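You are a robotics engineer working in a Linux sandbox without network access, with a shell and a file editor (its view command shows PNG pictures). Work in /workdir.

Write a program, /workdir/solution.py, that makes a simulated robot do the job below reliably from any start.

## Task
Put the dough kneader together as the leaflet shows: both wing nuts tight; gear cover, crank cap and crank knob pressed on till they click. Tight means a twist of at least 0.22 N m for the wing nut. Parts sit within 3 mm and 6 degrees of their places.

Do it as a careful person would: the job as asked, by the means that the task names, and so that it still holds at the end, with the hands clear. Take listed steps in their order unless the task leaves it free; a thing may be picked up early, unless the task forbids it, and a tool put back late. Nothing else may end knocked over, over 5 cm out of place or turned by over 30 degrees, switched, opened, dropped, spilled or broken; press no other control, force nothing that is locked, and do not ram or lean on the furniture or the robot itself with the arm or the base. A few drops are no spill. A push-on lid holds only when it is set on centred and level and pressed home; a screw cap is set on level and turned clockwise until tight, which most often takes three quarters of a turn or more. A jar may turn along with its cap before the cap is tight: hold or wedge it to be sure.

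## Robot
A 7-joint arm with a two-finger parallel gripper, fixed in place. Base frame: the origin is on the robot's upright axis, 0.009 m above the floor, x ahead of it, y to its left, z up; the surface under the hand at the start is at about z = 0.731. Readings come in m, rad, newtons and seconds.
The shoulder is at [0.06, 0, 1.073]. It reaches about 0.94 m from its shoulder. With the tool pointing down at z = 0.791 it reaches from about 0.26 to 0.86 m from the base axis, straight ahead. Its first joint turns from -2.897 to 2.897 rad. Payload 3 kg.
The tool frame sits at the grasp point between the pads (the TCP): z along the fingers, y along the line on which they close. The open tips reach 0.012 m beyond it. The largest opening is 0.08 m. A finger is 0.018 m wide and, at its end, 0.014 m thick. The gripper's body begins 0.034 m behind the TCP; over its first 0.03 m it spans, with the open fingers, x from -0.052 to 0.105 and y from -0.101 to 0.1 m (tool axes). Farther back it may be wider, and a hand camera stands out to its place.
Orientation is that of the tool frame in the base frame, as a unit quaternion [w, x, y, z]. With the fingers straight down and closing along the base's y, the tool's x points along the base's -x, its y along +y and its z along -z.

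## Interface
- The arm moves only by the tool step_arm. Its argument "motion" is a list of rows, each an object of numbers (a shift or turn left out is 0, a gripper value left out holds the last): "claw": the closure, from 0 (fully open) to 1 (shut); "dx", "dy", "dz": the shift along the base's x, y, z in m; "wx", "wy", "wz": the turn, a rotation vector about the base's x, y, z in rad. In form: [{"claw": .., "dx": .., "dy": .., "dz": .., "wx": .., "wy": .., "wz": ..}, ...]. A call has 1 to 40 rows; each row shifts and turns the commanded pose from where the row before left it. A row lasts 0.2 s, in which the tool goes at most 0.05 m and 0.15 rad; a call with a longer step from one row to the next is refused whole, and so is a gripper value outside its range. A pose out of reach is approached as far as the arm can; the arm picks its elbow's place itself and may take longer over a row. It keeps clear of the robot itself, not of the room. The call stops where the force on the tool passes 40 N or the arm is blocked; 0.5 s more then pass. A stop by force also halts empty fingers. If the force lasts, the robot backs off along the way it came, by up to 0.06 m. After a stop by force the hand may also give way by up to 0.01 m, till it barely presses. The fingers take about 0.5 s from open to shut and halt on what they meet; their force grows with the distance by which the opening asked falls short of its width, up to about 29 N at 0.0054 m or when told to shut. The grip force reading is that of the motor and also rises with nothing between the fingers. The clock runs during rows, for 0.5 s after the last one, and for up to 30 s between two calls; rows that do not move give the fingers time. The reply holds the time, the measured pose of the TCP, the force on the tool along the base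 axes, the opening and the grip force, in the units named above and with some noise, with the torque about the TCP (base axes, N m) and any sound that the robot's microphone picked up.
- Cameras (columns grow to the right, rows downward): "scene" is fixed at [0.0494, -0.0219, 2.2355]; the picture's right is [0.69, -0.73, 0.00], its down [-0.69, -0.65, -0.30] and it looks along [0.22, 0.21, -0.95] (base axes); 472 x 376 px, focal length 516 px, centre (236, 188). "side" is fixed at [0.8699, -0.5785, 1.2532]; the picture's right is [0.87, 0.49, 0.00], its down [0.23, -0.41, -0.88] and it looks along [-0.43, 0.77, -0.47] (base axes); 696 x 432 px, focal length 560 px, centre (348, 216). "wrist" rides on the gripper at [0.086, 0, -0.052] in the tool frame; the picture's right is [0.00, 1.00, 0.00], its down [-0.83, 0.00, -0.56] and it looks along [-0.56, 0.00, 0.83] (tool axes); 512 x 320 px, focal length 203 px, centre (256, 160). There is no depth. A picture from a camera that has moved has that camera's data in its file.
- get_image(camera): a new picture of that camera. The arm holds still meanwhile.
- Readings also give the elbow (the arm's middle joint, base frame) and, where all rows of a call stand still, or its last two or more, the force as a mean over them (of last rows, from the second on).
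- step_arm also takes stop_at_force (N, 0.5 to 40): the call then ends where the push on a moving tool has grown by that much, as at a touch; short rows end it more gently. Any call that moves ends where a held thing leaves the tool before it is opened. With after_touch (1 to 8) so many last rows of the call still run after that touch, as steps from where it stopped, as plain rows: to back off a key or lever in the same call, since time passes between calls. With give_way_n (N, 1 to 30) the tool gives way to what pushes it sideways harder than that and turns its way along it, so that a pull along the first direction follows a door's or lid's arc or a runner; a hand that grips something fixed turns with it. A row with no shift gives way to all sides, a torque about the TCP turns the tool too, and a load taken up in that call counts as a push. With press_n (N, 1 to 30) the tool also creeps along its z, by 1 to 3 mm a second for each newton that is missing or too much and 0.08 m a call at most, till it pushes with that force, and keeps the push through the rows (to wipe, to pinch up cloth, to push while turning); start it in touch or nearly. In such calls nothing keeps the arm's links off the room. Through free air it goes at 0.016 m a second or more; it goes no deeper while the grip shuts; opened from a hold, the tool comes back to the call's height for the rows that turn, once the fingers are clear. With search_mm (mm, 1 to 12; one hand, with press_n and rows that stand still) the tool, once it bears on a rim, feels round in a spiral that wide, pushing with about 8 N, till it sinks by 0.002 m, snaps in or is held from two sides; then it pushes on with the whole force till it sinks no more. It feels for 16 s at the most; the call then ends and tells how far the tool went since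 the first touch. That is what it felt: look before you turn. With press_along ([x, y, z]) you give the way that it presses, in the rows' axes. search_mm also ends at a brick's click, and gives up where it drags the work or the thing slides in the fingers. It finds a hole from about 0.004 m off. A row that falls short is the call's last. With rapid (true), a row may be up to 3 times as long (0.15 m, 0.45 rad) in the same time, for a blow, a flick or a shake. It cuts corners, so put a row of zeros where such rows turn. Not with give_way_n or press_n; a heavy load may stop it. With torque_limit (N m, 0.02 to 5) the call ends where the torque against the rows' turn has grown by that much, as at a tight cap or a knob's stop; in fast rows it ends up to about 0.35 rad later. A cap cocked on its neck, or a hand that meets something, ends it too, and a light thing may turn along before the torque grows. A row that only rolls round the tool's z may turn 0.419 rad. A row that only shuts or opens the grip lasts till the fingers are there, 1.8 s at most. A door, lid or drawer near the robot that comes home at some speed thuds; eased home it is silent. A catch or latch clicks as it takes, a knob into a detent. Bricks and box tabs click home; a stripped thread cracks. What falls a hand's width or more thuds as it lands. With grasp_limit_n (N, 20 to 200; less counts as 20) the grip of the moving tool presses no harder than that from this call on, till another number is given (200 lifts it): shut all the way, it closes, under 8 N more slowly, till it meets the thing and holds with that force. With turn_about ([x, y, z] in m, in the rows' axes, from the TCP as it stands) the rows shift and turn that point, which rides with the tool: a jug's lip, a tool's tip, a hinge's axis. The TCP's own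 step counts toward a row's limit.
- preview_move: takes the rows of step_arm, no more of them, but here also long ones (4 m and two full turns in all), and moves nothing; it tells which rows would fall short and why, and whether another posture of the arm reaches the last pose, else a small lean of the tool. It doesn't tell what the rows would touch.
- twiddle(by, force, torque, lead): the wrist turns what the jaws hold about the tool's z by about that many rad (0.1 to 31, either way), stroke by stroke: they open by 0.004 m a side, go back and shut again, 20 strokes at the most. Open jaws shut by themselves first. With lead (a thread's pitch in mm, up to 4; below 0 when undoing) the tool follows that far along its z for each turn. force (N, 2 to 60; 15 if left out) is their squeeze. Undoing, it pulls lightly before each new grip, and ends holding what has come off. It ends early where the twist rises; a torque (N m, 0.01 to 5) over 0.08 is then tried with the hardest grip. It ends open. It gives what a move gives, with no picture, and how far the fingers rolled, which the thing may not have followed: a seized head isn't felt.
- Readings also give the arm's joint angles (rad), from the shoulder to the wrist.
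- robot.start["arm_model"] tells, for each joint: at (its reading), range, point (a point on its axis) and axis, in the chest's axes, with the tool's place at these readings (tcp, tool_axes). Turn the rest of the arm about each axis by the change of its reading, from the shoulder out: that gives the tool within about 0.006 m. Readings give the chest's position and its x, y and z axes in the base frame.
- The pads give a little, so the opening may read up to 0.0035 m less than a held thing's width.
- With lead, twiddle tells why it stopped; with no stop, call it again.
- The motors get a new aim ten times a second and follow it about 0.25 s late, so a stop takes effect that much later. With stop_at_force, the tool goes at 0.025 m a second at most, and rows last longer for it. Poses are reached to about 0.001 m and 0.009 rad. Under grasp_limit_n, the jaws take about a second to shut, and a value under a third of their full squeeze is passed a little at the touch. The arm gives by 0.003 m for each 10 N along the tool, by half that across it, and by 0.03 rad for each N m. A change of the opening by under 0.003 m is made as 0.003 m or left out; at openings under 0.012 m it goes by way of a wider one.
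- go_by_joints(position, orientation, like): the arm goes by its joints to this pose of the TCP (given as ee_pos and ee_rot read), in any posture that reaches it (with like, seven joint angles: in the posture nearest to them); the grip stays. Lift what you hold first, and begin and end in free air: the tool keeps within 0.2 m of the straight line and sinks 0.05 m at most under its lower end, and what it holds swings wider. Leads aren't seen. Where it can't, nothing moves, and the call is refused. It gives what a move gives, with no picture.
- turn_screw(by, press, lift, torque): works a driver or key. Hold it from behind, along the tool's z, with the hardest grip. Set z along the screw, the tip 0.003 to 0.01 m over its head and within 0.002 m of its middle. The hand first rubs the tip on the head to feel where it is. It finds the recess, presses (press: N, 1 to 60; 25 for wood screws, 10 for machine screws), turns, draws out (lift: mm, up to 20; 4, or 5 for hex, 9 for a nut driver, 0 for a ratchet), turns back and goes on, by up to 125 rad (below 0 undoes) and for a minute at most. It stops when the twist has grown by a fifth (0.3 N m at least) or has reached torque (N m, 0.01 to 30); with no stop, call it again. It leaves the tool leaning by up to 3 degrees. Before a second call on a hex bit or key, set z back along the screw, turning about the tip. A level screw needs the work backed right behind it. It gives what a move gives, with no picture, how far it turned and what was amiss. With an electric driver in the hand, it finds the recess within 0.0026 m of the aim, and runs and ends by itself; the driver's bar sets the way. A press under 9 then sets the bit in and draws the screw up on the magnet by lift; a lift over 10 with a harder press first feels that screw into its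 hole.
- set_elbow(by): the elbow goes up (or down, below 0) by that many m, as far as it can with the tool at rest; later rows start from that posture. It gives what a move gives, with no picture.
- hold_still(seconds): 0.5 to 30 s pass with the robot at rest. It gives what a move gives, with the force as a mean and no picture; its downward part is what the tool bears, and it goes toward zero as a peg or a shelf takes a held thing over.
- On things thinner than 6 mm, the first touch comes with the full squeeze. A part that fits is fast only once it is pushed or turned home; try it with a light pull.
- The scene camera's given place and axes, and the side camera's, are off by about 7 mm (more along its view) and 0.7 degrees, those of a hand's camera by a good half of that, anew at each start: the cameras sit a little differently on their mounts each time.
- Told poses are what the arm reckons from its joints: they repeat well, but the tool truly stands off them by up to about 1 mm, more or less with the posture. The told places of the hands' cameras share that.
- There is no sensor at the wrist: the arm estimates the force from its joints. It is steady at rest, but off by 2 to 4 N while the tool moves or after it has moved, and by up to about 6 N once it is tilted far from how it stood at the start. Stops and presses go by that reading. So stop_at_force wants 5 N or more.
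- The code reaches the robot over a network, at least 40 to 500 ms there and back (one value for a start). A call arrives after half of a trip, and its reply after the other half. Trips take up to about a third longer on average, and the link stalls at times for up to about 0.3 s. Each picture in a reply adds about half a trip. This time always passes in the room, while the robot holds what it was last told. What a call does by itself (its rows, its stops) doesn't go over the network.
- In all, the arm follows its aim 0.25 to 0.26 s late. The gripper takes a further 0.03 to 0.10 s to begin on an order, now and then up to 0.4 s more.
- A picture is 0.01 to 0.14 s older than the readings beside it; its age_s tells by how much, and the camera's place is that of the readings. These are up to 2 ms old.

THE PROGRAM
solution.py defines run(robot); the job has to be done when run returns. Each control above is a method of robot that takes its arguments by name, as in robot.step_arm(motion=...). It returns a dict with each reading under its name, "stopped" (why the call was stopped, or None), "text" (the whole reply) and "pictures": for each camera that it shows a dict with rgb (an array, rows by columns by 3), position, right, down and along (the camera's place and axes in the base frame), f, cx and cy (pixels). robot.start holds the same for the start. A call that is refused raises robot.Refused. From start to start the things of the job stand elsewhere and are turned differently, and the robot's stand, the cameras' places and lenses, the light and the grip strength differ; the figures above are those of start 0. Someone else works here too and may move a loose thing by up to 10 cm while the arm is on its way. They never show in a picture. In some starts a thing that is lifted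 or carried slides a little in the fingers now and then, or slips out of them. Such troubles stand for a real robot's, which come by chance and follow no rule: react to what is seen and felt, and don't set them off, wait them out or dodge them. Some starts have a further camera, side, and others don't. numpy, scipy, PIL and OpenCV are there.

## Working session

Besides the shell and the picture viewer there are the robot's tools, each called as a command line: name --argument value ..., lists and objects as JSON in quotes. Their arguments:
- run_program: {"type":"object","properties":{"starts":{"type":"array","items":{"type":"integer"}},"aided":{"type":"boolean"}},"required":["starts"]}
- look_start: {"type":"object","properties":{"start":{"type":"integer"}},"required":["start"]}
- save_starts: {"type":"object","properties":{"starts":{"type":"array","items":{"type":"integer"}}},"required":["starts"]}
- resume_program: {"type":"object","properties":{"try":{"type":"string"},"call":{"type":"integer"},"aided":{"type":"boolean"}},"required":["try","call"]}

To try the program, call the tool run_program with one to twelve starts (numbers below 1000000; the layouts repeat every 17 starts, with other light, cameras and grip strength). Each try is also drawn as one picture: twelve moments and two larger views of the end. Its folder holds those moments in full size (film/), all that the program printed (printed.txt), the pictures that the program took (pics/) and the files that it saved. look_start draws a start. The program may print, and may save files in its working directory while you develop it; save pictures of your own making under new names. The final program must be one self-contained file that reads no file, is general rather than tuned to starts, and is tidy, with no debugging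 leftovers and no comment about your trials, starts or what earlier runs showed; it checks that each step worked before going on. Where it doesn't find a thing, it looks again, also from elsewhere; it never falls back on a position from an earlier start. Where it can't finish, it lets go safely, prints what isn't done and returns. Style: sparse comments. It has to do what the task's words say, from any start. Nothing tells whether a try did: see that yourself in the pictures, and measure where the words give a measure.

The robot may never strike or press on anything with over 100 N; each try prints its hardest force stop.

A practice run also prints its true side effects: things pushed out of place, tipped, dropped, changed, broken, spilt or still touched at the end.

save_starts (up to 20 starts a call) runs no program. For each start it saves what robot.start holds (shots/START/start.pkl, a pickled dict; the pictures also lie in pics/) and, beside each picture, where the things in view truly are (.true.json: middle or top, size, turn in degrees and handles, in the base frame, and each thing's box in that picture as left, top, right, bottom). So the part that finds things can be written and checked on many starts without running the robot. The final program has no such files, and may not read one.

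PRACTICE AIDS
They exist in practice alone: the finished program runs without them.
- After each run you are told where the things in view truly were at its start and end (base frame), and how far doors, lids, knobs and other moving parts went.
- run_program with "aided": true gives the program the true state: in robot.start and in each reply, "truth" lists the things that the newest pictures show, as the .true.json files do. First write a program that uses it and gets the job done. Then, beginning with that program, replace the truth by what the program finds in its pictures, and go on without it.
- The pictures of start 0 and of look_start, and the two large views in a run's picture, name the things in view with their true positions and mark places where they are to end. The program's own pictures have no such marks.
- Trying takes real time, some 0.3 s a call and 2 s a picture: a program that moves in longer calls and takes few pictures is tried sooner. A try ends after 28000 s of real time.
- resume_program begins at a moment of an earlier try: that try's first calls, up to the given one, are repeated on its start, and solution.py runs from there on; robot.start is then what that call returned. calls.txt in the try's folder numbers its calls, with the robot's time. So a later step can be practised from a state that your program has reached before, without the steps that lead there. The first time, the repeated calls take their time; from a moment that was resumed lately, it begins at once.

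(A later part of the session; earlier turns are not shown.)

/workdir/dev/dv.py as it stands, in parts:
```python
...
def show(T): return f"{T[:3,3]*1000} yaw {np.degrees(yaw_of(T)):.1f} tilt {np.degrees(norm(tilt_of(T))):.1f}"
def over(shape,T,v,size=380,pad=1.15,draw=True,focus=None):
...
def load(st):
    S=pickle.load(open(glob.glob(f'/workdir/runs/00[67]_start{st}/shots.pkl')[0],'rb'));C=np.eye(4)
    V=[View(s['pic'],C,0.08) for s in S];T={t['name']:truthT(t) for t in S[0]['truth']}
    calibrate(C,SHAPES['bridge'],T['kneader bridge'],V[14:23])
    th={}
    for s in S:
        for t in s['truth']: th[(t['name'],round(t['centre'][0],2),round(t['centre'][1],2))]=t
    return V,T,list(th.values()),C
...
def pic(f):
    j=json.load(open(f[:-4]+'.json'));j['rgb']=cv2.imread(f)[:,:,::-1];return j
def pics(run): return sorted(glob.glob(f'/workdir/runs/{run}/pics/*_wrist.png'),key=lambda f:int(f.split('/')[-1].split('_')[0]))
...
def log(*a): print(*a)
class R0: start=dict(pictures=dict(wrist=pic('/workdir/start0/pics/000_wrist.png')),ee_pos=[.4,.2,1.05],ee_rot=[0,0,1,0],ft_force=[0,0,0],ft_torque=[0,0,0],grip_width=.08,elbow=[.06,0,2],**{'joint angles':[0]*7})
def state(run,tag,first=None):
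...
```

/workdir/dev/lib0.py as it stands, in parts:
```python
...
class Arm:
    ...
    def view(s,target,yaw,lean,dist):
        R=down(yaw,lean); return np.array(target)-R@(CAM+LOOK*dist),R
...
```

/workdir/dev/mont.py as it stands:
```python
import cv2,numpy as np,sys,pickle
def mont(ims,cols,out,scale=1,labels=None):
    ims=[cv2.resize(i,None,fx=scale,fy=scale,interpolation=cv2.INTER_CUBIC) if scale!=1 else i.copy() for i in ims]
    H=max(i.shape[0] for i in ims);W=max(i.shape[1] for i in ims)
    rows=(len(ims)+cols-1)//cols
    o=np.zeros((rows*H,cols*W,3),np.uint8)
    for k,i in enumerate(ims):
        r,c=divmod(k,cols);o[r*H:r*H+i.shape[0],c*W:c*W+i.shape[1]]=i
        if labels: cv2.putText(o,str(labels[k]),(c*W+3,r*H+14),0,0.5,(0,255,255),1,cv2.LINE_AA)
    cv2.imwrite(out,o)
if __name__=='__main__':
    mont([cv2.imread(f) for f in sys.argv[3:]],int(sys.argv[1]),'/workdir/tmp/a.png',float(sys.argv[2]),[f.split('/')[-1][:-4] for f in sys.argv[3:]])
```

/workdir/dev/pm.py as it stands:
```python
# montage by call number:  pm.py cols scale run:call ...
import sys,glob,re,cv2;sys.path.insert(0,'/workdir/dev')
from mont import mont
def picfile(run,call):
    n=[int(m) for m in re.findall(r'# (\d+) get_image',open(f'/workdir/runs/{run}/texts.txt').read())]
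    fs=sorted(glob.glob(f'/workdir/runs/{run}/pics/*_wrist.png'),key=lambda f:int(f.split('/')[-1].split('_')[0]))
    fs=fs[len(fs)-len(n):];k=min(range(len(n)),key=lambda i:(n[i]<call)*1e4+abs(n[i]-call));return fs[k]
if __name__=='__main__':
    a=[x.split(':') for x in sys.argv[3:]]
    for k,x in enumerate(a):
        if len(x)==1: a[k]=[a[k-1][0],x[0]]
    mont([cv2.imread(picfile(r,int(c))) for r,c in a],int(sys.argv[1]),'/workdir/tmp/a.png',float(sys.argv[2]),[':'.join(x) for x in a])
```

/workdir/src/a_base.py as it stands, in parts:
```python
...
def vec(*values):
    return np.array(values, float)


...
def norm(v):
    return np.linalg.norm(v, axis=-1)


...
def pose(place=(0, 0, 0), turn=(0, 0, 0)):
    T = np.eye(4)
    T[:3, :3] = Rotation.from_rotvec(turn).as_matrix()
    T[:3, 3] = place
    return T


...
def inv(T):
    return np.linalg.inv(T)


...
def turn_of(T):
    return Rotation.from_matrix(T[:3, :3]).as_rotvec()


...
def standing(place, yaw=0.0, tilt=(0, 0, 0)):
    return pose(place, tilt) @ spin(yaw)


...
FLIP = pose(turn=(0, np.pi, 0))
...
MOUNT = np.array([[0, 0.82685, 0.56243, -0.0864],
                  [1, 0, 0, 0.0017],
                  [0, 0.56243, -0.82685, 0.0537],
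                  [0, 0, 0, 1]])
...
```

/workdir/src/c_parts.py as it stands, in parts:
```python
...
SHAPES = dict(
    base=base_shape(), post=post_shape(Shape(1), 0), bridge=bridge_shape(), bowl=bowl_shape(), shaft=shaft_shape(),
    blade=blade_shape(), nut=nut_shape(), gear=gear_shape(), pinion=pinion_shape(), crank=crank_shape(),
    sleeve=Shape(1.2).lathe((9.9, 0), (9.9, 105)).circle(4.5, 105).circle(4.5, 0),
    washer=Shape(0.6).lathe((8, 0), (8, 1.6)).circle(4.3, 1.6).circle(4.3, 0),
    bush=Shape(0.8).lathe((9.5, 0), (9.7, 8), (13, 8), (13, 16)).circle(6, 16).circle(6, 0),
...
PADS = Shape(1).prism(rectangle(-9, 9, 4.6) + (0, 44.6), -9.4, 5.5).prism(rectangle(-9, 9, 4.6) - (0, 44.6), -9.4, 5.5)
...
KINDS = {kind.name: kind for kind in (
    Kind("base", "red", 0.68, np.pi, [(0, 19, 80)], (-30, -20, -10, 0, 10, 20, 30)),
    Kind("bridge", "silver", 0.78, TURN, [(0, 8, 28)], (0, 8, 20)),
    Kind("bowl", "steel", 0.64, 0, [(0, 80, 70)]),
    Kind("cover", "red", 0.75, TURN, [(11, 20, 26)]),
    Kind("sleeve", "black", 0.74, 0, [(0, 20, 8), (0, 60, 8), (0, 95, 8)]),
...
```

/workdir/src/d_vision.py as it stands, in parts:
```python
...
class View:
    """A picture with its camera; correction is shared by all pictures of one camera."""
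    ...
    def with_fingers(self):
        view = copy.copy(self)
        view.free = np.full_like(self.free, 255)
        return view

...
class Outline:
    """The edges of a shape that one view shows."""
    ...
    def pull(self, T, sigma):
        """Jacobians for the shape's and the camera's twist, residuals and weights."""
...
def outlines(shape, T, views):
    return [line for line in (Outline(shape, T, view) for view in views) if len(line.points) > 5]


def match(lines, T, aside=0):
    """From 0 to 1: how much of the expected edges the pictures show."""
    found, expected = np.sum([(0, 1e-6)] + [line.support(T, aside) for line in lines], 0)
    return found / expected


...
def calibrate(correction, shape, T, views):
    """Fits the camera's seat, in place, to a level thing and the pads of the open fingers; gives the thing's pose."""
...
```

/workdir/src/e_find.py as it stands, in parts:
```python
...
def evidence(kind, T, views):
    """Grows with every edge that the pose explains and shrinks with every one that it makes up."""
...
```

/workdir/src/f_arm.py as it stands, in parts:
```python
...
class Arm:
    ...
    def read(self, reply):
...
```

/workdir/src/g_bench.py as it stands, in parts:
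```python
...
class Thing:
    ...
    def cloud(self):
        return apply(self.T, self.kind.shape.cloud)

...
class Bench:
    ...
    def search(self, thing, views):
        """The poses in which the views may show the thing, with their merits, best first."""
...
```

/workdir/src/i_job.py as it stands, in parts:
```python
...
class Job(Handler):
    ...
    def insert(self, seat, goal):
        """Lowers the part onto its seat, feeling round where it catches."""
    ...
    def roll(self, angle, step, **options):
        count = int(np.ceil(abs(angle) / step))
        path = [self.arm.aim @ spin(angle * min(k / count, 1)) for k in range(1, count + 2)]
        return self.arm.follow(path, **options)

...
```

View /workdir/tmp/w.png

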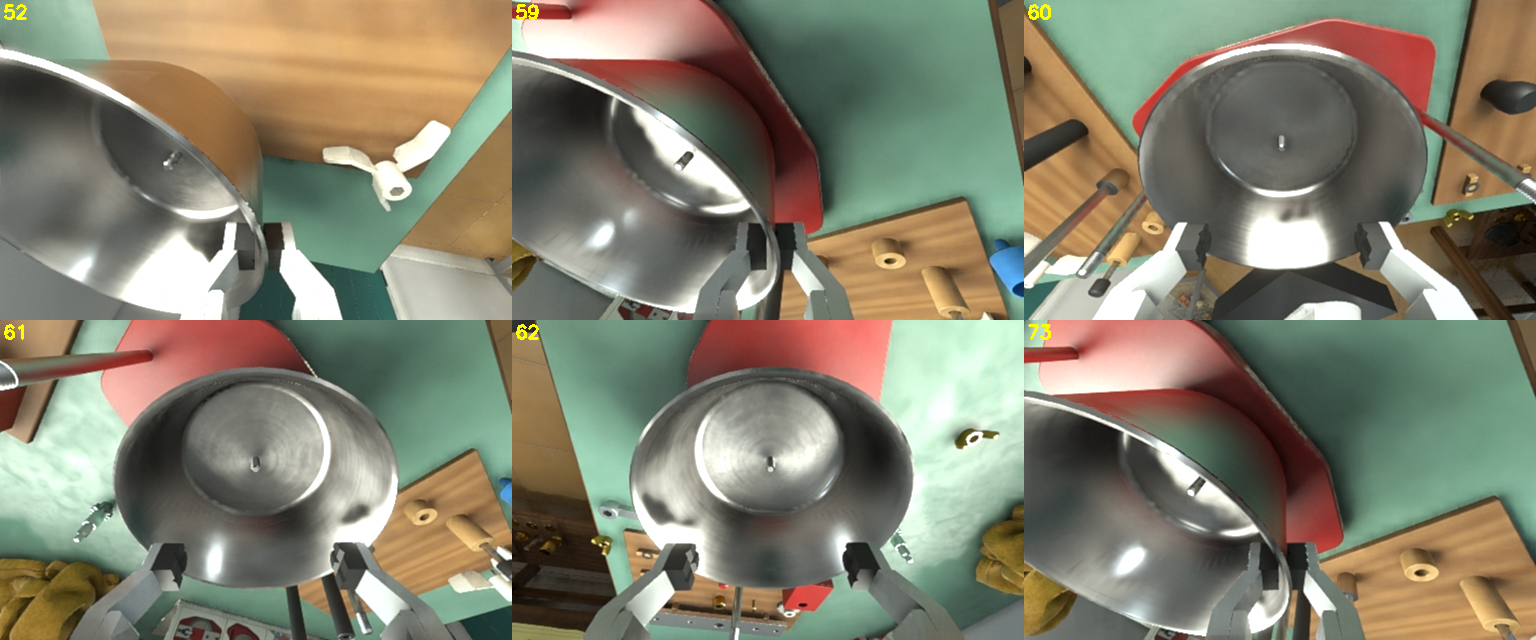

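```bash
cd /workdir; grep -v "track\|in place" runs/060_start155/log.txt | sed -n '1,125p' | cut -c1-150; python3 - <<'E'
import sys;sys.path.insert(0,'dev')
from dv import *
for f in sorted(glob.glob('runs/0[456]*/state_survey.pkl'))[-22:]:
    d=pickle.load(open(f,'rb'));print(f[5:-17],d['seat'][:3,3]*1000,np.degrees(turn_of(d['seat'])),'%.4f'%d['d']['table'])
E
```

```text
base [402.25 400.66 745.09] yaw 138.4 tilt [-2.6 -2.5] 0.715447712382633
bridge [392.65   4.85  19.8 ] yaw 91.1 tilt [0. 0.] 1.01
bowl [-412.71   61.7     6.14] yaw 24.9 tilt [0. 0.] 0.97
cover [214.8  129.34   3.96] yaw 1.1 tilt [ 0. -0.] 0.99
sleeve [-204.69   53.44    6.24] yaw 51.3 tilt [0. 0.] 0.95
sleeve [-206.17  118.65    7.08] yaw 45.6 tilt [0. 0.] 1.03
dripper [-241.95 -186.22   -0.03] yaw 34.0 tilt [ 0. -0.] 0.93
blade [-418.03 -125.17    6.89] yaw 79.2 tilt [ 0. -0.] 0.95
crank [ 137.21 -174.21    0.85] yaw 85.7 tilt [ 0. -0.] 0.95
gear [316.07 131.24   4.62] yaw 50.5 tilt [ 0. -0.] 0.73
knob [201.75  -9.15  12.17] yaw 36.9 tilt [ 0. -0.] 1.04
bush [322.51  -6.12   6.6 ] yaw 51.5 tilt [ 0. -0.] 0.99
cap [261.78  -6.91   7.18] yaw 47.7 tilt [0. 0.] 1.02
nut [-103.69 -130.21   -0.33] yaw -174.1 tilt [0. 0.] 0.93
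nut [ 209.72 -193.71   -0.4 ] yaw -160.0 tilt [ 0. -0.] 0.83
rod [-265.07 -122.64    7.44] yaw 41.8 tilt [ 0. -0.] 0.78
shaft [-203.02  -11.25    7.56] yaw 56.0 tilt [ 0. -0.] 0.99
pinion [328.99 234.22   0.3 ] yaw 51.9 tilt [0. 0.] 0.87
washer [ 209.28 -128.96   16.28] yaw 39.3 tilt [0. 0.] 1.05
washer [ 263.99 -127.95   16.47] yaw 39.4 tilt [0. 0.] 1.07
  closeup base [-1.65 -1.96  1.09] yaw 1.0 tilt [ 0.4 -1.2] 0.88
  closeup gear [-3.15 -0.69  7.52] yaw -0.3 tilt [0. 0.] 1.13
   keyed [ 17.07   0.71 -15.66  27.98  11.61  -4.75 -21.11  22.52   6.16 -10.2  -26.57] [0.8  0.8  0.79 0.82]
  closeup nut [-0.01  0.08  4.97] yaw 2.2 tilt [ 0. -0.] 0.94
  closeup rod [-0.72  0.1   4.21] yaw -6.4 tilt [ 0. -0.] 0.94
  closeup pinion [-3.13 -0.67  4.19] yaw -2.5 tilt [ 0. -0.] 1.11
   keyed [ -0.43  23.57 -12.43  11.57 -24.43] [0.55 0.55 0.54 0.55]
== state survey call 72 pic 34 t 156.3 cpu 149 MB 263 01:50:57
None
  grasp cover -2.3 [ 10.   0. -28.] yaw -180.0 tilt [0. 0.] cost 0.0 roll 1.92 lean 0 w 58 True
  grasp blade -2.8 [  0.   0. -49.] yaw -75.0 tilt [ 0. -0.] cost 0.0 roll 0.32 lean 0 w 22 True
  grasp crank -2.7 [  0.    0.  -14.5] yaw -0.0 tilt [ 0. -0.] cost 0.0 roll 0.29 lean 0 w 22 True
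  grasp gear -2.4 [  0.    0.  -21.5] yaw 30.0 tilt [ 0. -0.] cost 0.0 roll -0.49 lean 0 w 22 True
  grasp knob 0.6 [ -3.2    0.   -26.78] yaw -120.4 tilt [0. 8.] cost 1.8 roll 1.54 lean 8 w 26 True
  grasp bush -2.7 [  0.   0. -21.] yaw -77.2 tilt [ 0. -0.] cost 0.0 roll 1.23 lean 0 w 26 True
  grasp cap 2.6 [  0.92  -0.   -15.05] yaw 44.4 tilt [ 0. -8.] cost 4.1 roll -1.05 lean 8 w 18 True
  grasp nut 13.5 [ -1.95  -0.   -19.86] yaw 90.0 tilt [0. 8.] cost 2.8 roll -0.15 lean 8 w 36 False
  closeup nut [0.65 0.02 4.93] yaw -0.5 tilt [0. 0.] 1.01
  grasp nut 13.5 [ -1.95  -0.   -19.86] yaw 90.0 tilt [0. 8.] cost 2.8 roll -0.16 lean 8 w 36 False
  grasp nut 10.3 [  0.   0. -14.] yaw 0.0 tilt [0. 0.] cost 0.0 roll 1.41 lean 0 w 16 False
  closed 10.0 0.0149 [-0.7 -0.4 -0.3] [-0.41 -0.17 -0.22] yaw 0.0 tilt [-0.1 -0.1]
  spot [-62.81 199.14  -0.95] yaw 129.3 tilt [0. 0.] 2.5 hand lean 0
  grasp nut -2.4 [ -0.     0.   -14.02] yaw -0.0 tilt [ 0. -0.] cost 0.0 roll 0.61 lean 0 w 16 True
  grasp nut 2.3 [  0.     0.   -16.42] yaw -180.0 tilt [ 0. -0.] cost 4.8 roll -0.63 lean 0 w 16 True
  grasp pinion 2.0 [ -7.25  -0.   -32.05] yaw -60.0 tilt [ 0. 15.] cost 2.6 roll 0.74 lean 15 w 15 True
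  closeup pinion [-0.07 -0.01  0.12] yaw 0.1 tilt [ 0. -0.] 1.09
   keyed [ -1.72  22.28 -13.72  10.28 -25.72] [0.53 0.54 0.54 0.53]
  grasp pinion 2.0 [ -7.25   0.   -32.05] yaw -60.0 tilt [ 0. 15.] cost 2.6 roll 0.74 lean 15 w 15 True
  grasp pinion 13.2 [ -7.25   0.   -32.05] yaw -45.0 tilt [ 0. 15.] cost 2.6 roll 0.48 lean 15 w 15 False
  closed 10.0 0.0139 [-1.7 -1.   2.5] [ 0.06 -0.2   0.22] yaw -0.3 tilt [ 0.1 -0.2]
  spot [ 81.17 196.58  -0.99] yaw 129.3 tilt [0. 0.] 2.8 hand lean 15
  grasp pinion -2.5 [  0.   0. -33.] yaw 30.0 tilt [0. 0.] cost 0.0 roll 0.28 lean 0 w 15 True
== state -1 call 105 pic 44 t 258.9 cpu 169 MB 263 01:52:38
STEP 0 bowl None
  review base [ 0.85 -0.31  0.3 ] yaw -0.8 tilt [0. 0.] 0.73
  closeup bowl [0.63 0.33 3.09] yaw -4.2 tilt [0. 0.] 0.78
  rescan bowl [-411.29   65.85    7.92] yaw 41.9 tilt [0. 0.] 0.78 [0.78 0.78 0.19 0.26]
  grasp bowl -1.9 [  0.   -65.14 -97.37] yaw -135.9 tilt [ 9.7 -0. ] cost 0.0 roll 0.86 lean 10 w 4 True
  closed 10.0 0.0031 [-1.  -0.1  0.8] [-0.34 -0.5   0.15] yaw -0.2 tilt [-0.3 -0.1]
   tight [  1.14 -17.03  95.98] yaw -0.0 tilt [0. 0.]
  review base [0.8  0.68 0.07] yaw -0.7 tilt [ 0. -0.] 0.68
   tight [  0.63 -17.7   98.12] yaw 0.0 tilt [0. 0.]
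  settled [ 0.08 -0.22  7.84] yaw -0.2 tilt [-0.  -0.1] [0. 0. 0.]
  lower 0 [-0.15 -0.36  4.65] yaw 0.2 tilt [ 0. -0.] [-1.2  0.6 -1.4] stopped in row 6: the force on the tool 
  rub [0.37 0.49 4.38] yaw 0.1 tilt [ 0.2 -0.2] [-1.1 -0.7  2.6] 
  lower 1 [-0.58 -0.21  4.03] yaw 0.2 tilt [-0.1  0.1] [-2.  -0.7 -0.1] stopped in row 4: the force on the tool 
  press 8 [-1.07  0.2   4.69] yaw 0.1 tilt [0.4 0. ] [-2.5 -2.2  5.4] 
  review base [-3.56 -1.42  2.42] yaw 1.5 tilt [ 0. -0.] 0.73
  review bowl [ 1.45  2.98 18.14] yaw 2.1 tilt [ 0.3 -0.5] 0.77
  PLACED bowl [ 2.21  1.53 -1.87] 0.582978801945767 0.7696061453065729
TROUBLE the bowl does not sit right 
  review base [-0.21 -0.07  0.9 ] yaw 0.1 tilt [ 0. -0.] 0.72
  closeup bowl [ 1.21  0.76 -0.38] yaw 1.6 tilt [-0.2  1.2] 0.76
  rescan bowl [ 2.85  3.85 16.87] yaw 3.6 tilt [0.  0.7] 0.77 [0.76 0.77 0.3  0.24]
  grasp bowl -2.2 [ -0.   -65.14 -97.37] yaw -133.5 tilt [9.7 0. ] cost 0.0 roll 0.73 lean 9 w 4 True
  closed 10.0 0.0034 [-1.7 -4.1  3.6] [-1.14 -0.14  1.  ] yaw -0.7 tilt [-0.1  0.4]
   tight [  4.48 -16.99  95.17] yaw 0.0 tilt [ 0. -0.]
  settled [-0.15 -0.18  7.9 ] yaw -0.0 tilt [-0.2 -0.1] [0. 0. 0.]
  lower 0 [ 0.01 -0.02  5.82] yaw -0.2 tilt [-0.1 -0.1] [-0.5 -0.2 -1.5] stopped in row 5: the force on the tool 
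  rub [1.44 0.87 1.42] yaw -0.2 tilt [ 0.5 -0.3] [ 1.2 -0.1  1.4] 
  press 8 [1.97 0.74 2.23] yaw -0.4 tilt [ 0.8 -0.8] [ 0.  -1.3  5.6] 
  review base [-0.65 -0.02  0.13] yaw 0.2 tilt [ 0. -0.] 0.74
  review bowl [ 2.03  2.65 17.31] yaw 6.0 tilt [ 0.2 -0.7] 0.75
  PLACED bowl [ 2.32  1.1  -2.7 ] 0.698954006675974 0.7499826503903958
TROUBLE the bowl does not sit right out of reach, approached as far as the arm can: row 1
  review base [ 0.16  0.07 -0.06] yaw -0.1 tilt [ 0. -0.] 0.73
  closeup bowl [ 0.93  0.17 -0.16] yaw -13.7 tilt [-0.2 -0. ] 0.76
  rescan bowl [ 2.77  2.85 17.22] yaw -7.6 tilt [ 0.1 -0.7] 0.76 [0.76 0.75 0.3  0.24]
  grasp bowl -2.2 [  0.   -65.14 -97.37] yaw -142.5 tilt [ 9.7 -0. ] cost 0.0 roll 0.68 lean 11 w 4 True
  closed 10.0 0.0031 [ 0.7 -5.1  1.6] [-1.97 -1.14  1.33] yaw -0.5 tilt [-0.5  0.3]
   tight [  5.13 -17.16  93.86] yaw 0.0 tilt [0. 0.]
  settled [-0.14  0.16  7.41] yaw 0.3 tilt [-0.1  0.2] [0. 0. 0.]
  lower 0 [-1.38  0.73  6.04] yaw 0.4 tilt [0.1 0.2] [ 0.4  0.2 -2.1] stopped in row 5: the force on the tool 
  rub [1.61 1.51 1.43] yaw -0.3 tilt [ 0.5 -0.4] [ 0.1 -2.1  1.7] 
  press 8 [2.53 1.59 2.27] yaw -0.6 tilt [ 0.9 -1. ] [-0.8 -2.6  6.2] 
  review base [-0.01 -0.05 -0.32] yaw 0.0 tilt [ 0. -0.] 0.74
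  review bowl [ 1.86  2.97 17.58] yaw -12.8 tilt [ 0.3 -0.6] 0.77
  PLACED bowl [ 2.34  1.33 -2.43] 0.7110520378161098 0.7678189724920286
TROUBLE the bowl does not sit right out of reach, approached as far as the arm can: row 1
  review base [-0.01  0.2   0.4 ] yaw 0.0 tilt [ 0. -0.] 0.74
  closeup bowl [0.25 0.12 0.17] yaw -0.6 tilt [-0.   0.2] 0.74
  rescan bowl [ 1.4   2.45 17.22] yaw 42.2 tilt [ 0. -0.] 0.75 [0.74 0.75 0.31 0.26]
  grasp bowl -2.2 [ -0.   -65.14 -97.37] yaw -88.7 tilt [ 9.7 -0. ] cost 0.0 roll 0.60 lean 10 w 4 True
  closed 10.0 0.0034 [-3.1 -4.3  4.1] [-1.08 -1.55  1.38] yaw -0.9 tilt [-0.1  0.2]
   tight [  5.08 -16.88  94.6 ] yaw 0.0 tilt [0. 0.]
  settled [-0.24  0.15  8.19] yaw 0.2 tilt [ 0.1 -0.1] [0. 0. 0.]
  lower 0 [0.21 0.6  5.89] yaw 0.2 tilt [ 0.1 -0.1] [-2.4  0.  -1.1] stopped in row 5: the force on the tool 
  rub [ 2.11 -1.02  1.12] yaw -0.6 tilt [-0.2 -0.6] [ 0.4 -3.2  2.7] 
  press 8 [ 2.64 -1.25  1.75] yaw -0.8 tilt [-0.1 -1. ] [-0.2 -2.4  5.3] 
  review base [ 0.53 -0.16 -0.41] yaw -0.2 tilt [ 0. -0.] 0.73
  review bowl [ 1.22  3.35 17.73] yaw 49.0 tilt [ 0.3 -0.6] 0.77
  PLACED bowl [ 2.13  1.99 -2.28] 0.6806406793833043 0.7710613192208106
TROUBLE the bowl does not sit right out of reach, approached as far as the arm can: row 1
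  review base [-0.67 -0.12  0.85] yaw 0.1 tilt [ 0. -0.] 0.73
  closeup bowl [ 0.32 -0.38  0.22] yaw -11.0 tilt [-0.1  0.1] 0.72
  rescan bowl [ 1.45  3.24 17.  ] yaw 46.6 tilt [ 0. -0.] 0.72 [0.72 0.72 0.32 0.23]
  grasp bowl -2.2 [ -0.   -65.14 -97.37] yaw -86.0 tilt [ 9.7 -0. ] cost 0.0 roll 0.64 lean 10 w 4 True
  closed 10.0 0.0028 [-1.4 -3.6  2.5] [-1.59 -0.91  0.48] yaw -0.6 tilt [-0.2  0.3]
   tight [  1.63 -16.85  93.54] yaw 0.0 tilt [ 0. -0.]
  settled [-0.03 -0.27  8.01] yaw 0.1 tilt [-0.1 -0.1] [0. 0. 0.]
  lower 0 [-0.06 -0.47  5.6 ] yaw 0.0 tilt [-0.1 -0.1] [-1.1 -0.3 -1.7] stopped in row 4: the force on the tool 
  rub [ 2.09 -0.85  0.66] yaw -0.4 tilt [ 0.  -0.5] [ 3.2 -2.6  1.7] 
  press 8 [ 2.96 -1.38  1.6 ] yaw -0.6 tilt [-0.1 -1.2] [ 1.9 -3.9  7.4] 
  review base [ 0.09 -0.08 -0.42] yaw 0.0 tilt [ 0. -0.] 0.74
  review bowl [ 1.77  3.07 17.25] yaw 48.3 tilt [ 0.4 -0.6] 0.75
044_start116 [-6.9   5.24  3.9 ] [0.37 0.36 0.09] 0.7303
044_start117 [ 0.91  2.86 -0.45] [ 0.13 -0.11  0.44] 0.7409
044_start118 [3.   3.04 6.13] [-0.12  0.09  0.29] 0.7495
051_start116 [-6.78  3.59  2.48] [0.09 0.37 0.05] 0.7302
051_start126 [-4.52 -1.04  9.1 ] [0.06 0.52 0.31] 0.7351
051_start127 [-3.83 -2.93  6.51] [-0.11  0.19 -0.18] 0.7417
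051_start128 [1.83 0.47 4.22] [-0.02  0.02 -0.07] 0.7314
051_start129 [-3.63 -4.68 -0.69] [-0.07 -0.07  0.38] 0.7392
051_start130 [-1.9  -0.8  -7.02] [-0.04  0.08  0.01] 0.7459
051_start131 [ 0.14 -2.73  2.04] [-0.18 -0.13  0.58] 0.7487
051_start132 [-2.21 -0.3   3.57] [-0.03  0.03  0.01] 0.7358
051_start133 [-4.97 -4.    2.49] [-0.29  0.59  0.  ] 0.7466
051_start134 [-1.01 -4.06  5.13] [-0.47 -0.33 -0.15] 0.7444
051_start135 [-1.    0.13 -2.94] [-0.19  0.19 -0.21] 0.7388
051_start136 [-2.56  2.75  2.39] [-0.41 -0.01  0.25] 0.7381
054_start143 [-0.36  0.85  2.26] [0.24 0.12 0.21] 0.7394
056_start140 [-2.57  1.43  0.01] [-0.11  0.02  0.15] 0.7344
056_start143 [-0.36  0.86  2.25] [0.24 0.13 0.22] 0.7394
056_start24 [-4.81  2.93  4.4 ] [-0.23  0.    0.01] 0.7404
056_start58 [ 0.8  -3.19  0.86] [-0.   -0.07  0.19] 0.7406
060_start151 [0.84 0.25 4.16] [ 0.18 -0.11 -0.4 ] 0.7349
060_start155 [-3.73 -2.95 -9.09] [0.4  0.26 0.15] 0.7410
```

```bash
cd /workdir; cat > tmp/cal.py <<'E'
import sys;sys.path.insert(0,'dev')
from dv import *
run='060_start155'
C=np.eye(4);fs=[f for f in pics(run) if not f.endswith('/000_wrist.png')][:18];V=[View(pic(f),C,0.08) for f in fs]
T0=standing(vec(402.25,400.66,745.09)/1000,np.radians(138.4-180));sh=SHAPES['base']
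def rep(tag,T):
    pads=np.mean([match([Outline(PADS,v.hand,v.with_fingers())],v.hand) for v in V])
    print(tag,show(T),C[:3,3]*1000,np.degrees(turn_of(C)),'base %.3f ev %.0f pads %.3f'%(match(outlines(sh,T,V),T),evidence(KINDS['base'],T,V),pads))
t=time.time();T=calibrate(C,sh,T0,V);rep('once',T);print(time.time()-t)
ims=[over(sh,T,v,500,1.05) for v in V[:3]]
for k in range(3):
    T=calibrate(C,sh,T,V);rep('again',T)
C[:]=np.eye(4)
T=calibrate(C,sh,standing(vec(.403,.407,.7455),np.radians(-40)),V);rep('truth',T)
ims+=[over(sh,T,v,500,1.05) for v in V[:3]]
cv2.imwrite('tmp/w.png',np.vstack([np.hstack(ims[:3]),np.hstack(ims[3:])]))
print(V[0].f)
E
python3 tmp/cal.py
```

```text
once [403.94 406.16 740.19] yaw -40.3 tilt 0.0 [-3.74 -2.94 -9.13] [0.41 0.26 0.13] base 0.793 ev 1995 pads 0.669
1.014906644821167
again [403.94 406.16 740.19] yaw -40.3 tilt 0.0 [-3.74 -2.94 -9.13] [0.41 0.26 0.13] base 0.793 ev 1996 pads 0.669
again [403.94 406.16 740.19] yaw -40.3 tilt 0.0 [-3.74 -2.94 -9.12] [0.41 0.26 0.13] base 0.793 ev 1995 pads 0.669
again [403.94 406.16 740.19] yaw -40.3 tilt 0.0 [-3.74 -2.94 -9.13] [0.41 0.26 0.13] base 0.793 ev 1995 pads 0.669
truth [403.94 406.16 740.19] yaw -40.3 tilt 0.0 [-3.74 -2.94 -9.13] [0.41 0.26 0.13] base 0.793 ev 1995 pads 0.669
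203.3
```

View /workdir/tmp/w.png

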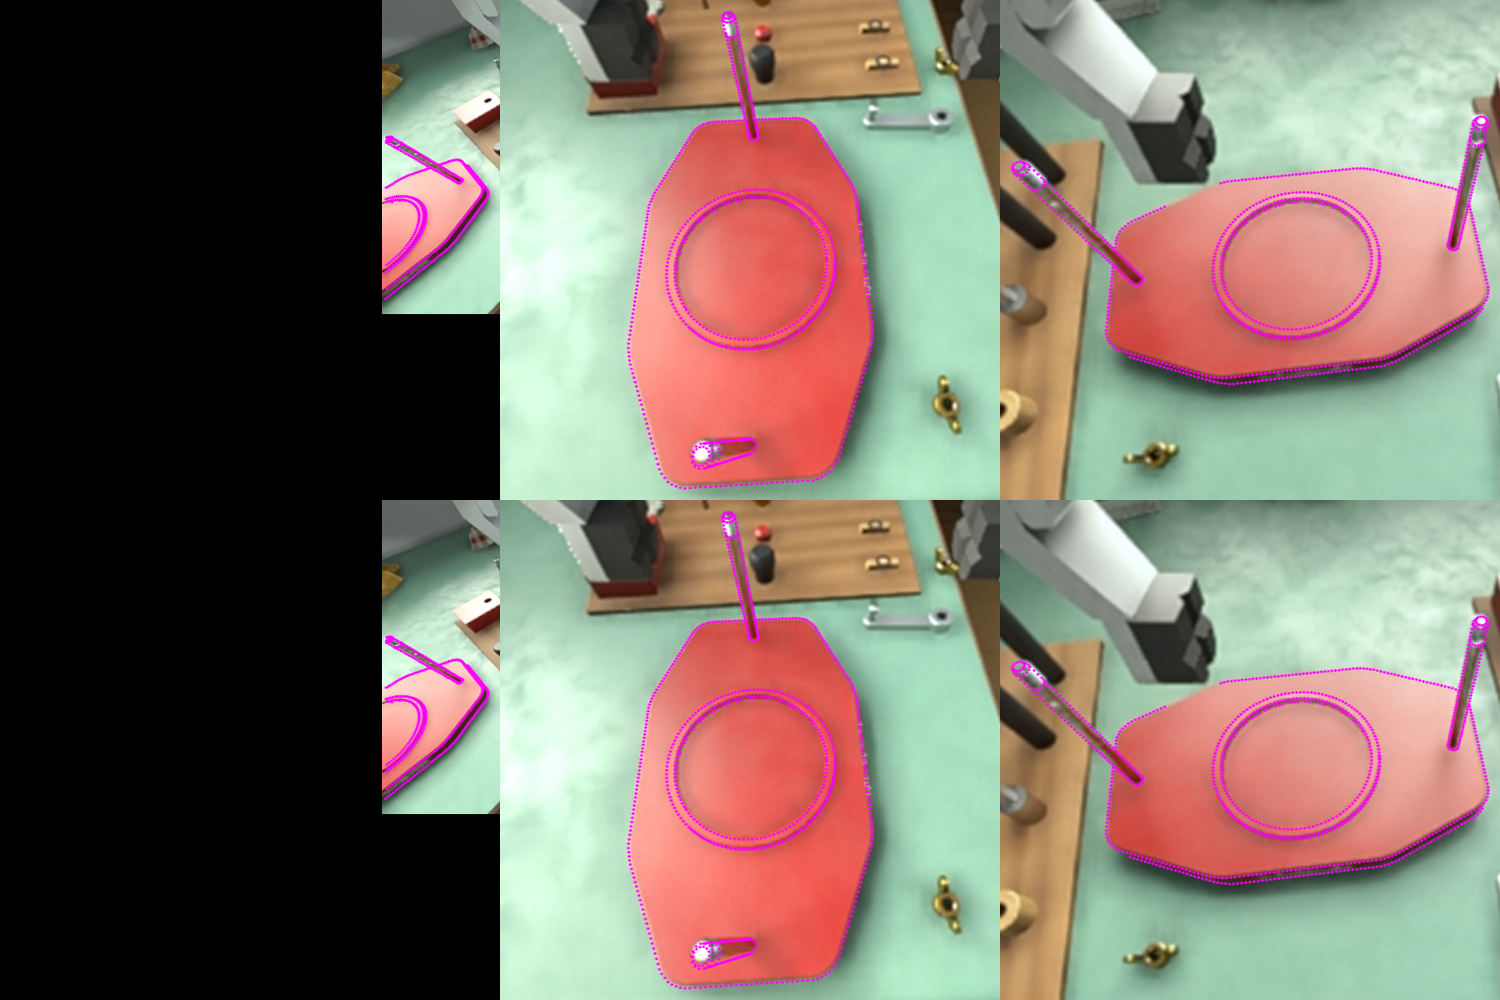

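```bash
cd /workdir; cat tmp/pad3.py | head -40; cat > tmp/cal2.py <<'E'
import sys;sys.path.insert(0,'dev')
from dv import *
run='060_start155'
C=np.eye(4);fs=[f for f in pics(run) if not f.endswith('/000_wrist.png')][1:19];V=[View(pic(f),C,0.08) for f in fs]
T0=standing(vec(402.25,400.66,745.09)/1000,np.radians(138.4-180));sh=SHAPES['base']
def cal(correction, shape, T, views,sigmas,lim):
    for sigma in sigmas:
        prior = sigma ** 2 * np.r_[1, 1, 1, 1e9, 1e9, 1, np.full(3, 2e5), np.full(3, 1e5)]
        pads = {Outline(PADS, view.hand, view.with_fingers()): view.hand for view in views if sigma <= lim}
        lines = outlines(shape, T, views) + list(pads)
        for line in lines:
            line.search(pads.get(line, T), 2.5 * sigma)
        for _ in range(5):
            H, g = np.diag(prior), -prior * np.r_[np.zeros(6), correction[:3, 3], turn_of(correction)]
            for line in lines:
                own, seat, gap, weight = line.pull(pads.get(line, T), sigma)
                J = np.c_[own * (line not in pads), seat]
                H, g = H + (J.T * weight) @ J, g + J.T @ (weight * gap)
            steps = 1.5 * np.linalg.solve(H, g).reshape(2, 2, 3)
            T, correction[:] = T @ pose(*steps[0]), correction @ pose(*steps[1])
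        rep(sigma,T)
    return T
def rep(tag,T):
    pads=np.mean([match([Outline(PADS,v.hand,v.with_fingers())],v.hand) for v in V])
    print(tag,show(T),'hand',MOUNT[:3,:3]@C[:3,3]*1000,np.degrees(turn_of(C)),'base %.3f ev %.0f pads %.3f'%(match(outlines(sh,T,V),T),evidence(KINDS['base'],T,V),pads))
ims=[]
for lim in (2,0,8):
    C[:]=np.eye(4);print('lim',lim);T=cal(C,sh,T0,V,(8, 5, 3, 2.5, 2, 1.5, 1, 0.7, 0.7),lim)
    for v in V[1:3]:
        ims+=[over(PADS,v.hand,v.with_fingers(),300,1.5,focus=PADS.cloud[PADS.cloud[:,1]*s>0]) for s in(1,-1)]
cv2.imwrite('tmp/w.png',np.vstack([np.hstack(ims[k:k+4]) for k in (0,4,8)]))
E
python3 tmp/cal2.py
```

```text
import sys;sys.path.insert(0,'/workdir/dev');sys.path.insert(0,'/workdir/tmp')
from dv import *
from pad2 import truez,bias
from multiprocessing import Pool
def pads(lo=-9.3,hi=5.55,out=49.15):
    s=Shape(1.0)
    for side in (-1,1): s.prism(rectangle(-9,9,(out-40)/2)+(0,side*(out+40)/2),lo,hi)
    return s
PADS=pads()
def cal2(correction, shape, T, views):
    bare=[copy.copy(v) for v in views]
    for v in bare: v.free=np.full_like(v.free,255)
    for sigma in (2, 1.5,1, 0.7, 0.7):
        prior = sigma ** 2 * np.r_[1, 1, 1, 1e9, 1e9, 1, np.full(3, 2e5), np.full(3, 1e5)]
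        lines = outlines(shape, T, views)
        pl=[Outline(PADS,v.hand,v) for v in bare]
        for line in lines: line.search(T, 2.5 * sigma)
        for line in pl: line.search(line.view.hand, 2.5 * sigma)
        for _ in range(5):
            H, g = np.diag(prior), -prior * np.r_[np.zeros(6), correction[:3, 3], turn_of(correction)]
            for line in lines+pl:
                own, seat, gap, weight = line.pull(line.view.hand if line in pl else T, sigma)
                J = np.c_[own*(line not in pl), seat]
                H, g = H + (J.T * weight) @ J, g + J.T @ (weight * gap)
            steps = 1.5 * np.linalg.solve(H, g).reshape(2, 2, 3)
            T, correction[:] = T @ pose(*steps[0]), correction @ pose(*steps[1])
    return standing(T[:3, 3], yaw_of(T)),match(lines,T),np.mean([match([l],l.view.hand) for l in pl])
def f(run):
    V,T,C=survey_views(run)
    s=lambda:f"{(C[:3,3]*1000).round(1)} {np.degrees(turn_of(C))} dz {(T[2,3]-truez(run))*1000:.1f}"
    a=s()+' %.3f'%match(outlines(SHAPES['base'],T,V),T)
    T,m,p=cal2(C,SHAPES['base'],T,V)
    return f"{run[4:]:9s} {a} -> {s()} {m:.3f} {p:.2f}"
if __name__=='__main__':
  for r in Pool(2).imap(f,[a.split('/')[-1] for a in sys.argv[1:]]): print(r,flush=True)
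lim 2
8 [402.75 403.85 735.82] yaw -40.9 tilt 0.0 hand [-5.92 -2.75 -0.77] [0.11 0.13 0.21] base 0.696 ev 641 pads 0.229
5 [403.11 405.28 740.42] yaw -40.4 tilt 0.0 hand [-9.89 -3.66  5.97] [0.05 0.24 0.21] base 0.772 ev 1300 pads 0.522
3 [403.58 405.88 742.24] yaw -40.3 tilt 0.0 hand [-10.77  -4.22   7.81] [0.02 0.33 0.17] base 0.795 ev 1745 pads 0.309
2.5 [403.72 406.04 743.13] yaw -40.3 tilt 0.0 hand [-10.83  -4.3    8.48] [0.04 0.34 0.16] base 0.802 ev 1939 pads 0.242
2 [403.99 406.14 739.98] yaw -40.3 tilt 0.0 hand [-7.93 -3.85  6.12] [0.37 0.27 0.16] base 0.795 ev 1943 pads 0.668
1.5 [404.02 406.18 740.04] yaw -40.3 tilt 0.0 hand [-7.61 -3.7   5.97] [0.41 0.25 0.16] base 0.792 ev 1934 pads 0.671
1 [403.98 406.18 740.14] yaw -40.3 tilt 0.0 hand [-7.61 -3.71  5.94] [0.41 0.25 0.16] base 0.792 ev 1939 pads 0.671
0.7 [403.94 406.21 740.03] yaw -40.3 tilt 0.0 hand [-7.56 -3.72  5.85] [0.4  0.26 0.15] base 0.791 ev 1937 pads 0.669
0.7 [403.93 406.21 740.03] yaw -40.3 tilt 0.0 hand [-7.55 -3.73  5.85] [0.4  0.26 0.15] base 0.791 ev 1937 pads 0.669
lim 0
8 [402.75 403.85 735.82] yaw -40.9 tilt 0.0 hand [-5.92 -2.75 -0.77] [0.11 0.13 0.21] base 0.696 ev 641 pads 0.229
5 [403.11 405.28 740.42] yaw -40.4 tilt 0.0 hand [-9.89 -3.66  5.97] [0.05 0.24 0.21] base 0.772 ev 1300 pads 0.522
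3 [403.58 405.88 742.24] yaw -40.3 tilt 0.0 hand [-10.77  -4.22   7.81] [0.02 0.33 0.17] base 0.795 ev 1745 pads 0.309
2.5 [403.72 406.04 743.13] yaw -40.3 tilt 0.0 hand [-10.83  -4.3    8.48] [0.04 0.34 0.16] base 0.802 ev 1939 pads 0.242
2 [403.82 406.13 743.7 ] yaw -40.3 tilt 0.0 hand [-10.77  -4.26   8.82] [0.06 0.33 0.16] base 0.806 ev 2081 pads 0.216
1.5 [403.89 406.16 744.19] yaw -40.3 tilt 0.0 hand [-10.68  -4.22   9.13] [0.1  0.32 0.16] base 0.807 ev 2166 pads 0.198
1 [403.96 406.19 744.9 ] yaw -40.3 tilt 0.0 hand [-10.63  -4.16   9.76] [0.16 0.31 0.17] base 0.806 ev 2206 pads 0.181
0.7 [403.99 406.19 745.25] yaw -40.3 tilt 0.0 hand [-10.74  -4.15  10.12] [0.17 0.31 0.17] base 0.806 ev 2212 pads 0.173
0.7 [403.99 406.18 745.26] yaw -40.3 tilt 0.0 hand [-10.74  -4.15  10.14] [0.17 0.31 0.17] base 0.806 ev 2213 pads 0.173
lim 8
8 [403.56 404.74 738.3 ] yaw -40.9 tilt 0.0 hand [-3.79 -1.12  3.7 ] [ 0.53 -0.11  0.22] base 0.680 ev 448 pads 0.447
5 [403.42 405.51 738.87] yaw -40.3 tilt 0.0 hand [-7.63 -3.32  5.77] [0.35 0.18 0.23] base 0.764 ev 1256 pads 0.666
3 [403.88 406.   739.19] yaw -40.3 tilt 0.0 hand [-7.92 -3.71  5.96] [0.35 0.25 0.18] base 0.787 ev 1737 pads 0.669
2.5 [403.96 406.14 739.33] yaw -40.3 tilt 0.0 hand [-7.77 -3.75  5.96] [0.38 0.26 0.16] base 0.791 ev 1839 pads 0.670
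2 [404.02 406.19 739.67] yaw -40.3 tilt 0.0 hand [-7.64 -3.73  5.95] [0.4  0.25 0.16] base 0.793 ev 1916 pads 0.671
1.5 [404.02 406.19 740.02] yaw -40.3 tilt 0.0 hand [-7.6  -3.7   5.96] [0.41 0.25 0.16] base 0.792 ev 1934 pads 0.671
1 [403.98 406.18 740.14] yaw -40.3 tilt 0.0 hand [-7.61 -3.71  5.93] [0.41 0.25 0.16] base 0.792 ev 1938 pads 0.671
0.7 [403.93 406.21 740.03] yaw -40.3 tilt 0.0 hand [-7.56 -3.72  5.85] [0.4  0.26 0.15] base 0.791 ev 1937 pads 0.669
0.7 [403.93 406.21 740.03] yaw -40.3 tilt 0.0 hand [-7.55 -3.73  5.85] [0.4  0.26 0.15] base 0.791 ev 1938 pads 0.669
```

View /workdir/tmp/w.png

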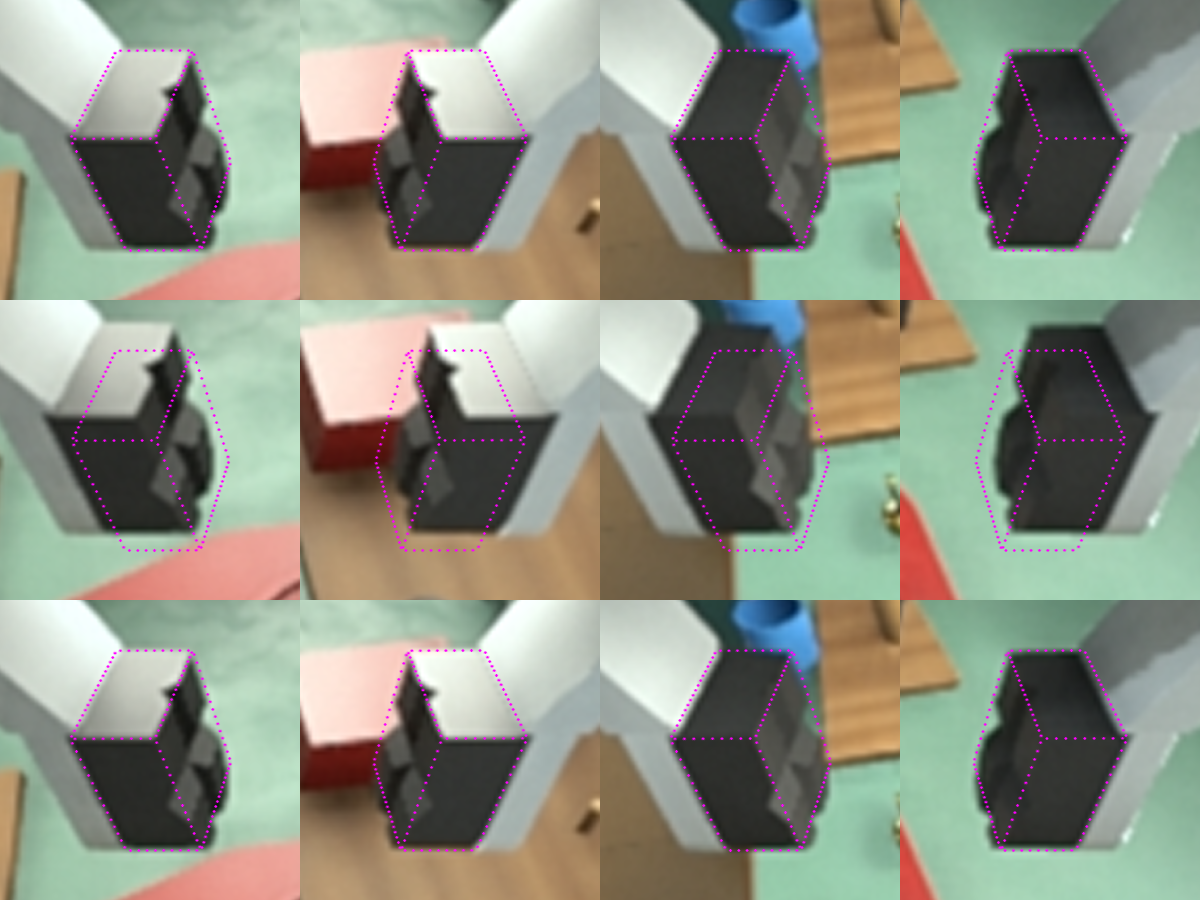

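```bash
cd /workdir; grep -A8 "get_image" runs/060_start155/texts.txt | sed -n 10,24p | cut -c1-250; cat > tmp/mnt.py <<'E'
import sys;sys.path.insert(0,'dev')
from dv import *
for f in sorted(glob.glob('runs/0[3-6]*/texts.txt')):
    run=f.split('/')[1];t=open(f).read()[:40000].split('\n# ');fs=[x for x in pics(run) if not x.endswith('/000_wrist.png')]
    if not t[0].startswith('# 1 '): continue
    k=0;M=[];H=None
    for c in t[:-1]:
        if 'get_image' in c.split('\n')[0]:
            if H is not None:
                j=json.load(open(fs[k][:-4]+'.json'));axes=np.c_[j["right"], j["down"], j["along"]]
                D=inv(H)@pose(j["position"], Rotation.from_matrix(axes).as_rotvec())@inv(MOUNT);M.append(np.r_[D[:3,3]*1000,np.degrees(turn_of(D))])
            k+=1
        elif 'ee_pos' in c:
            H=pose(eval(re.search('ee_pos: (.*)',c)[1]),Rotation.from_quat(np.roll(eval(re.search('ee_rot: (.*)',c)[1]),-1)).as_rotvec())@FLIP
    if M and (norm(np.median(M,0))>0.15 or '060' in run): print(run,np.median(M,0),j['f'],j['cx'],j['cy'])
E
python3 tmp/mnt.py
```

```text
--
# 3 get_image {'camera': 'wrist'} 
 taken
# 4 step_arm {'motion': 8, 'rapid': True} 
 t: 5.8
ee_pos: [0.3731, 0.2846, 1.0024]
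ee_rot: [-0.094, -0.361, 0.927, -0.037]
ft_force: [-1.8, 0.1, 0.0]
mean force: [-1.5, 0.04, -0.25]
ft_torque: [-0.06, -0.07, -0.12]
--
# 5 get_image {'camera': 'wrist'} 
 taken
# 6 step_arm {'motion': 8, 'rapid': True} 
 t: 8.6
030_start53 [-0.01  0.11 -0.08  0.01  0.07  0.06] 203.3 256.0 160.0
030_start60 [-0.02  0.17  0.   -0.01  0.01  0.1 ] 203.3 256.0 160.0
033_start5 [ 0.06 -0.12  0.01 -0.03  0.01 -0.08] 203.3 256.0 160.0
035_start81 [ 0.09 -0.08  0.13 -0.05 -0.08 -0.03] 203.3 256.0 160.0
035_start88 [ 0.03  0.15  0.04  0.02 -0.03  0.1 ] 203.3 256.0 160.0
035_start89 [ 0.03 -0.14  0.02 -0.01 -0.   -0.07] 203.3 256.0 160.0
042_start104 [ 0.05 -0.06  0.06  0.1  -0.01 -0.12] 203.3 256.0 160.0
042_start106 [ 0.01 -0.15 -0.02 -0.01  0.01 -0.1 ] 203.3 256.0 160.0
044_start116 [-1.2  -0.   -0.84  0.    0.03 -0.02] 203.3 256.0 160.0
051_start116 [-1.29 -0.04 -0.85  0.01  0.02 -0.  ] 203.3 256.0 160.0
051_start126 [ 0.05  0.15  0.04 -0.02 -0.01  0.06] 203.3 256.0 160.0
051_start131 [ 0.04  0.21  0.02 -0.01 -0.01  0.15] 203.3 256.0 160.0
054_start143 [ 0.    0.1  -0.09 -0.05  0.02  0.06] 203.3 256.0 160.0
056_start58 [-0.02  0.15 -0.    0.    0.02  0.08] 203.3 256.0 160.0
060_start151 [-0.03  0.01 -0.    0.07  0.02 -0.03] 203.3 256.0 160.0
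060_start155 [ 3.68  0.02 -5.32 -0.03 -0.   -0.01] 203.3 256.0 160.0
```

```bash
cd /workdir; grep -n "MOUNT" src/*.py; sed -n '/^def viewing/,/^def /p' src/a_base.py; cat tmp/flow.py; python3 tmp/flow.py 059_start151 2>&1 | cut -c1-3000 | head -60
```

```text
src/a_base.py:107:MOUNT = np.array([[0, 0.82685, 0.56243, -0.0864],
src/a_base.py:127:    return leaning(target, yaw, lean) @ pose(-MOUNT[:3, 3] - MOUNT[:3, 2] * distance)
src/d_vision.py:31:        self.hand = self.told @ inv(MOUNT)
def viewing(target, yaw, lean, distance):
    return leaning(target, yaw, lean) @ pose(-MOUNT[:3, 3] - MOUNT[:3, 2] * distance)


import sys;sys.path.insert(0,'/workdir/dev')
from dv import *
run=sys.argv[1];lo,hi=int(sys.argv[2]),int(sys.argv[3])
fs=[f for f in pics(run) if lo<=int(f.split('/')[-1].split('_')[0])<=hi]
T=[]
for f in fs:
    im=cv2.resize(cv2.imread(f),(192,120),interpolation=cv2.INTER_AREA);cv2.putText(im,f.split('/')[-1][:-10],(3,14),0,0.5,(0,255,255),2);T.append(im)
T+=[T[0]*0]*(-len(T)%8)
cv2.imwrite('/workdir/tmp/w.png',np.vstack([np.hstack(T[i:i+8]) for i in range(0,len(T),8)]))
Traceback (most recent call last):
  File "/workdir/tmp/flow.py", line 3, in <module>
    run=sys.argv[1];lo,hi=int(sys.argv[2]),int(sys.argv[3])
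                              ~~~~~~~~^^^
IndexError: list index out of range
```

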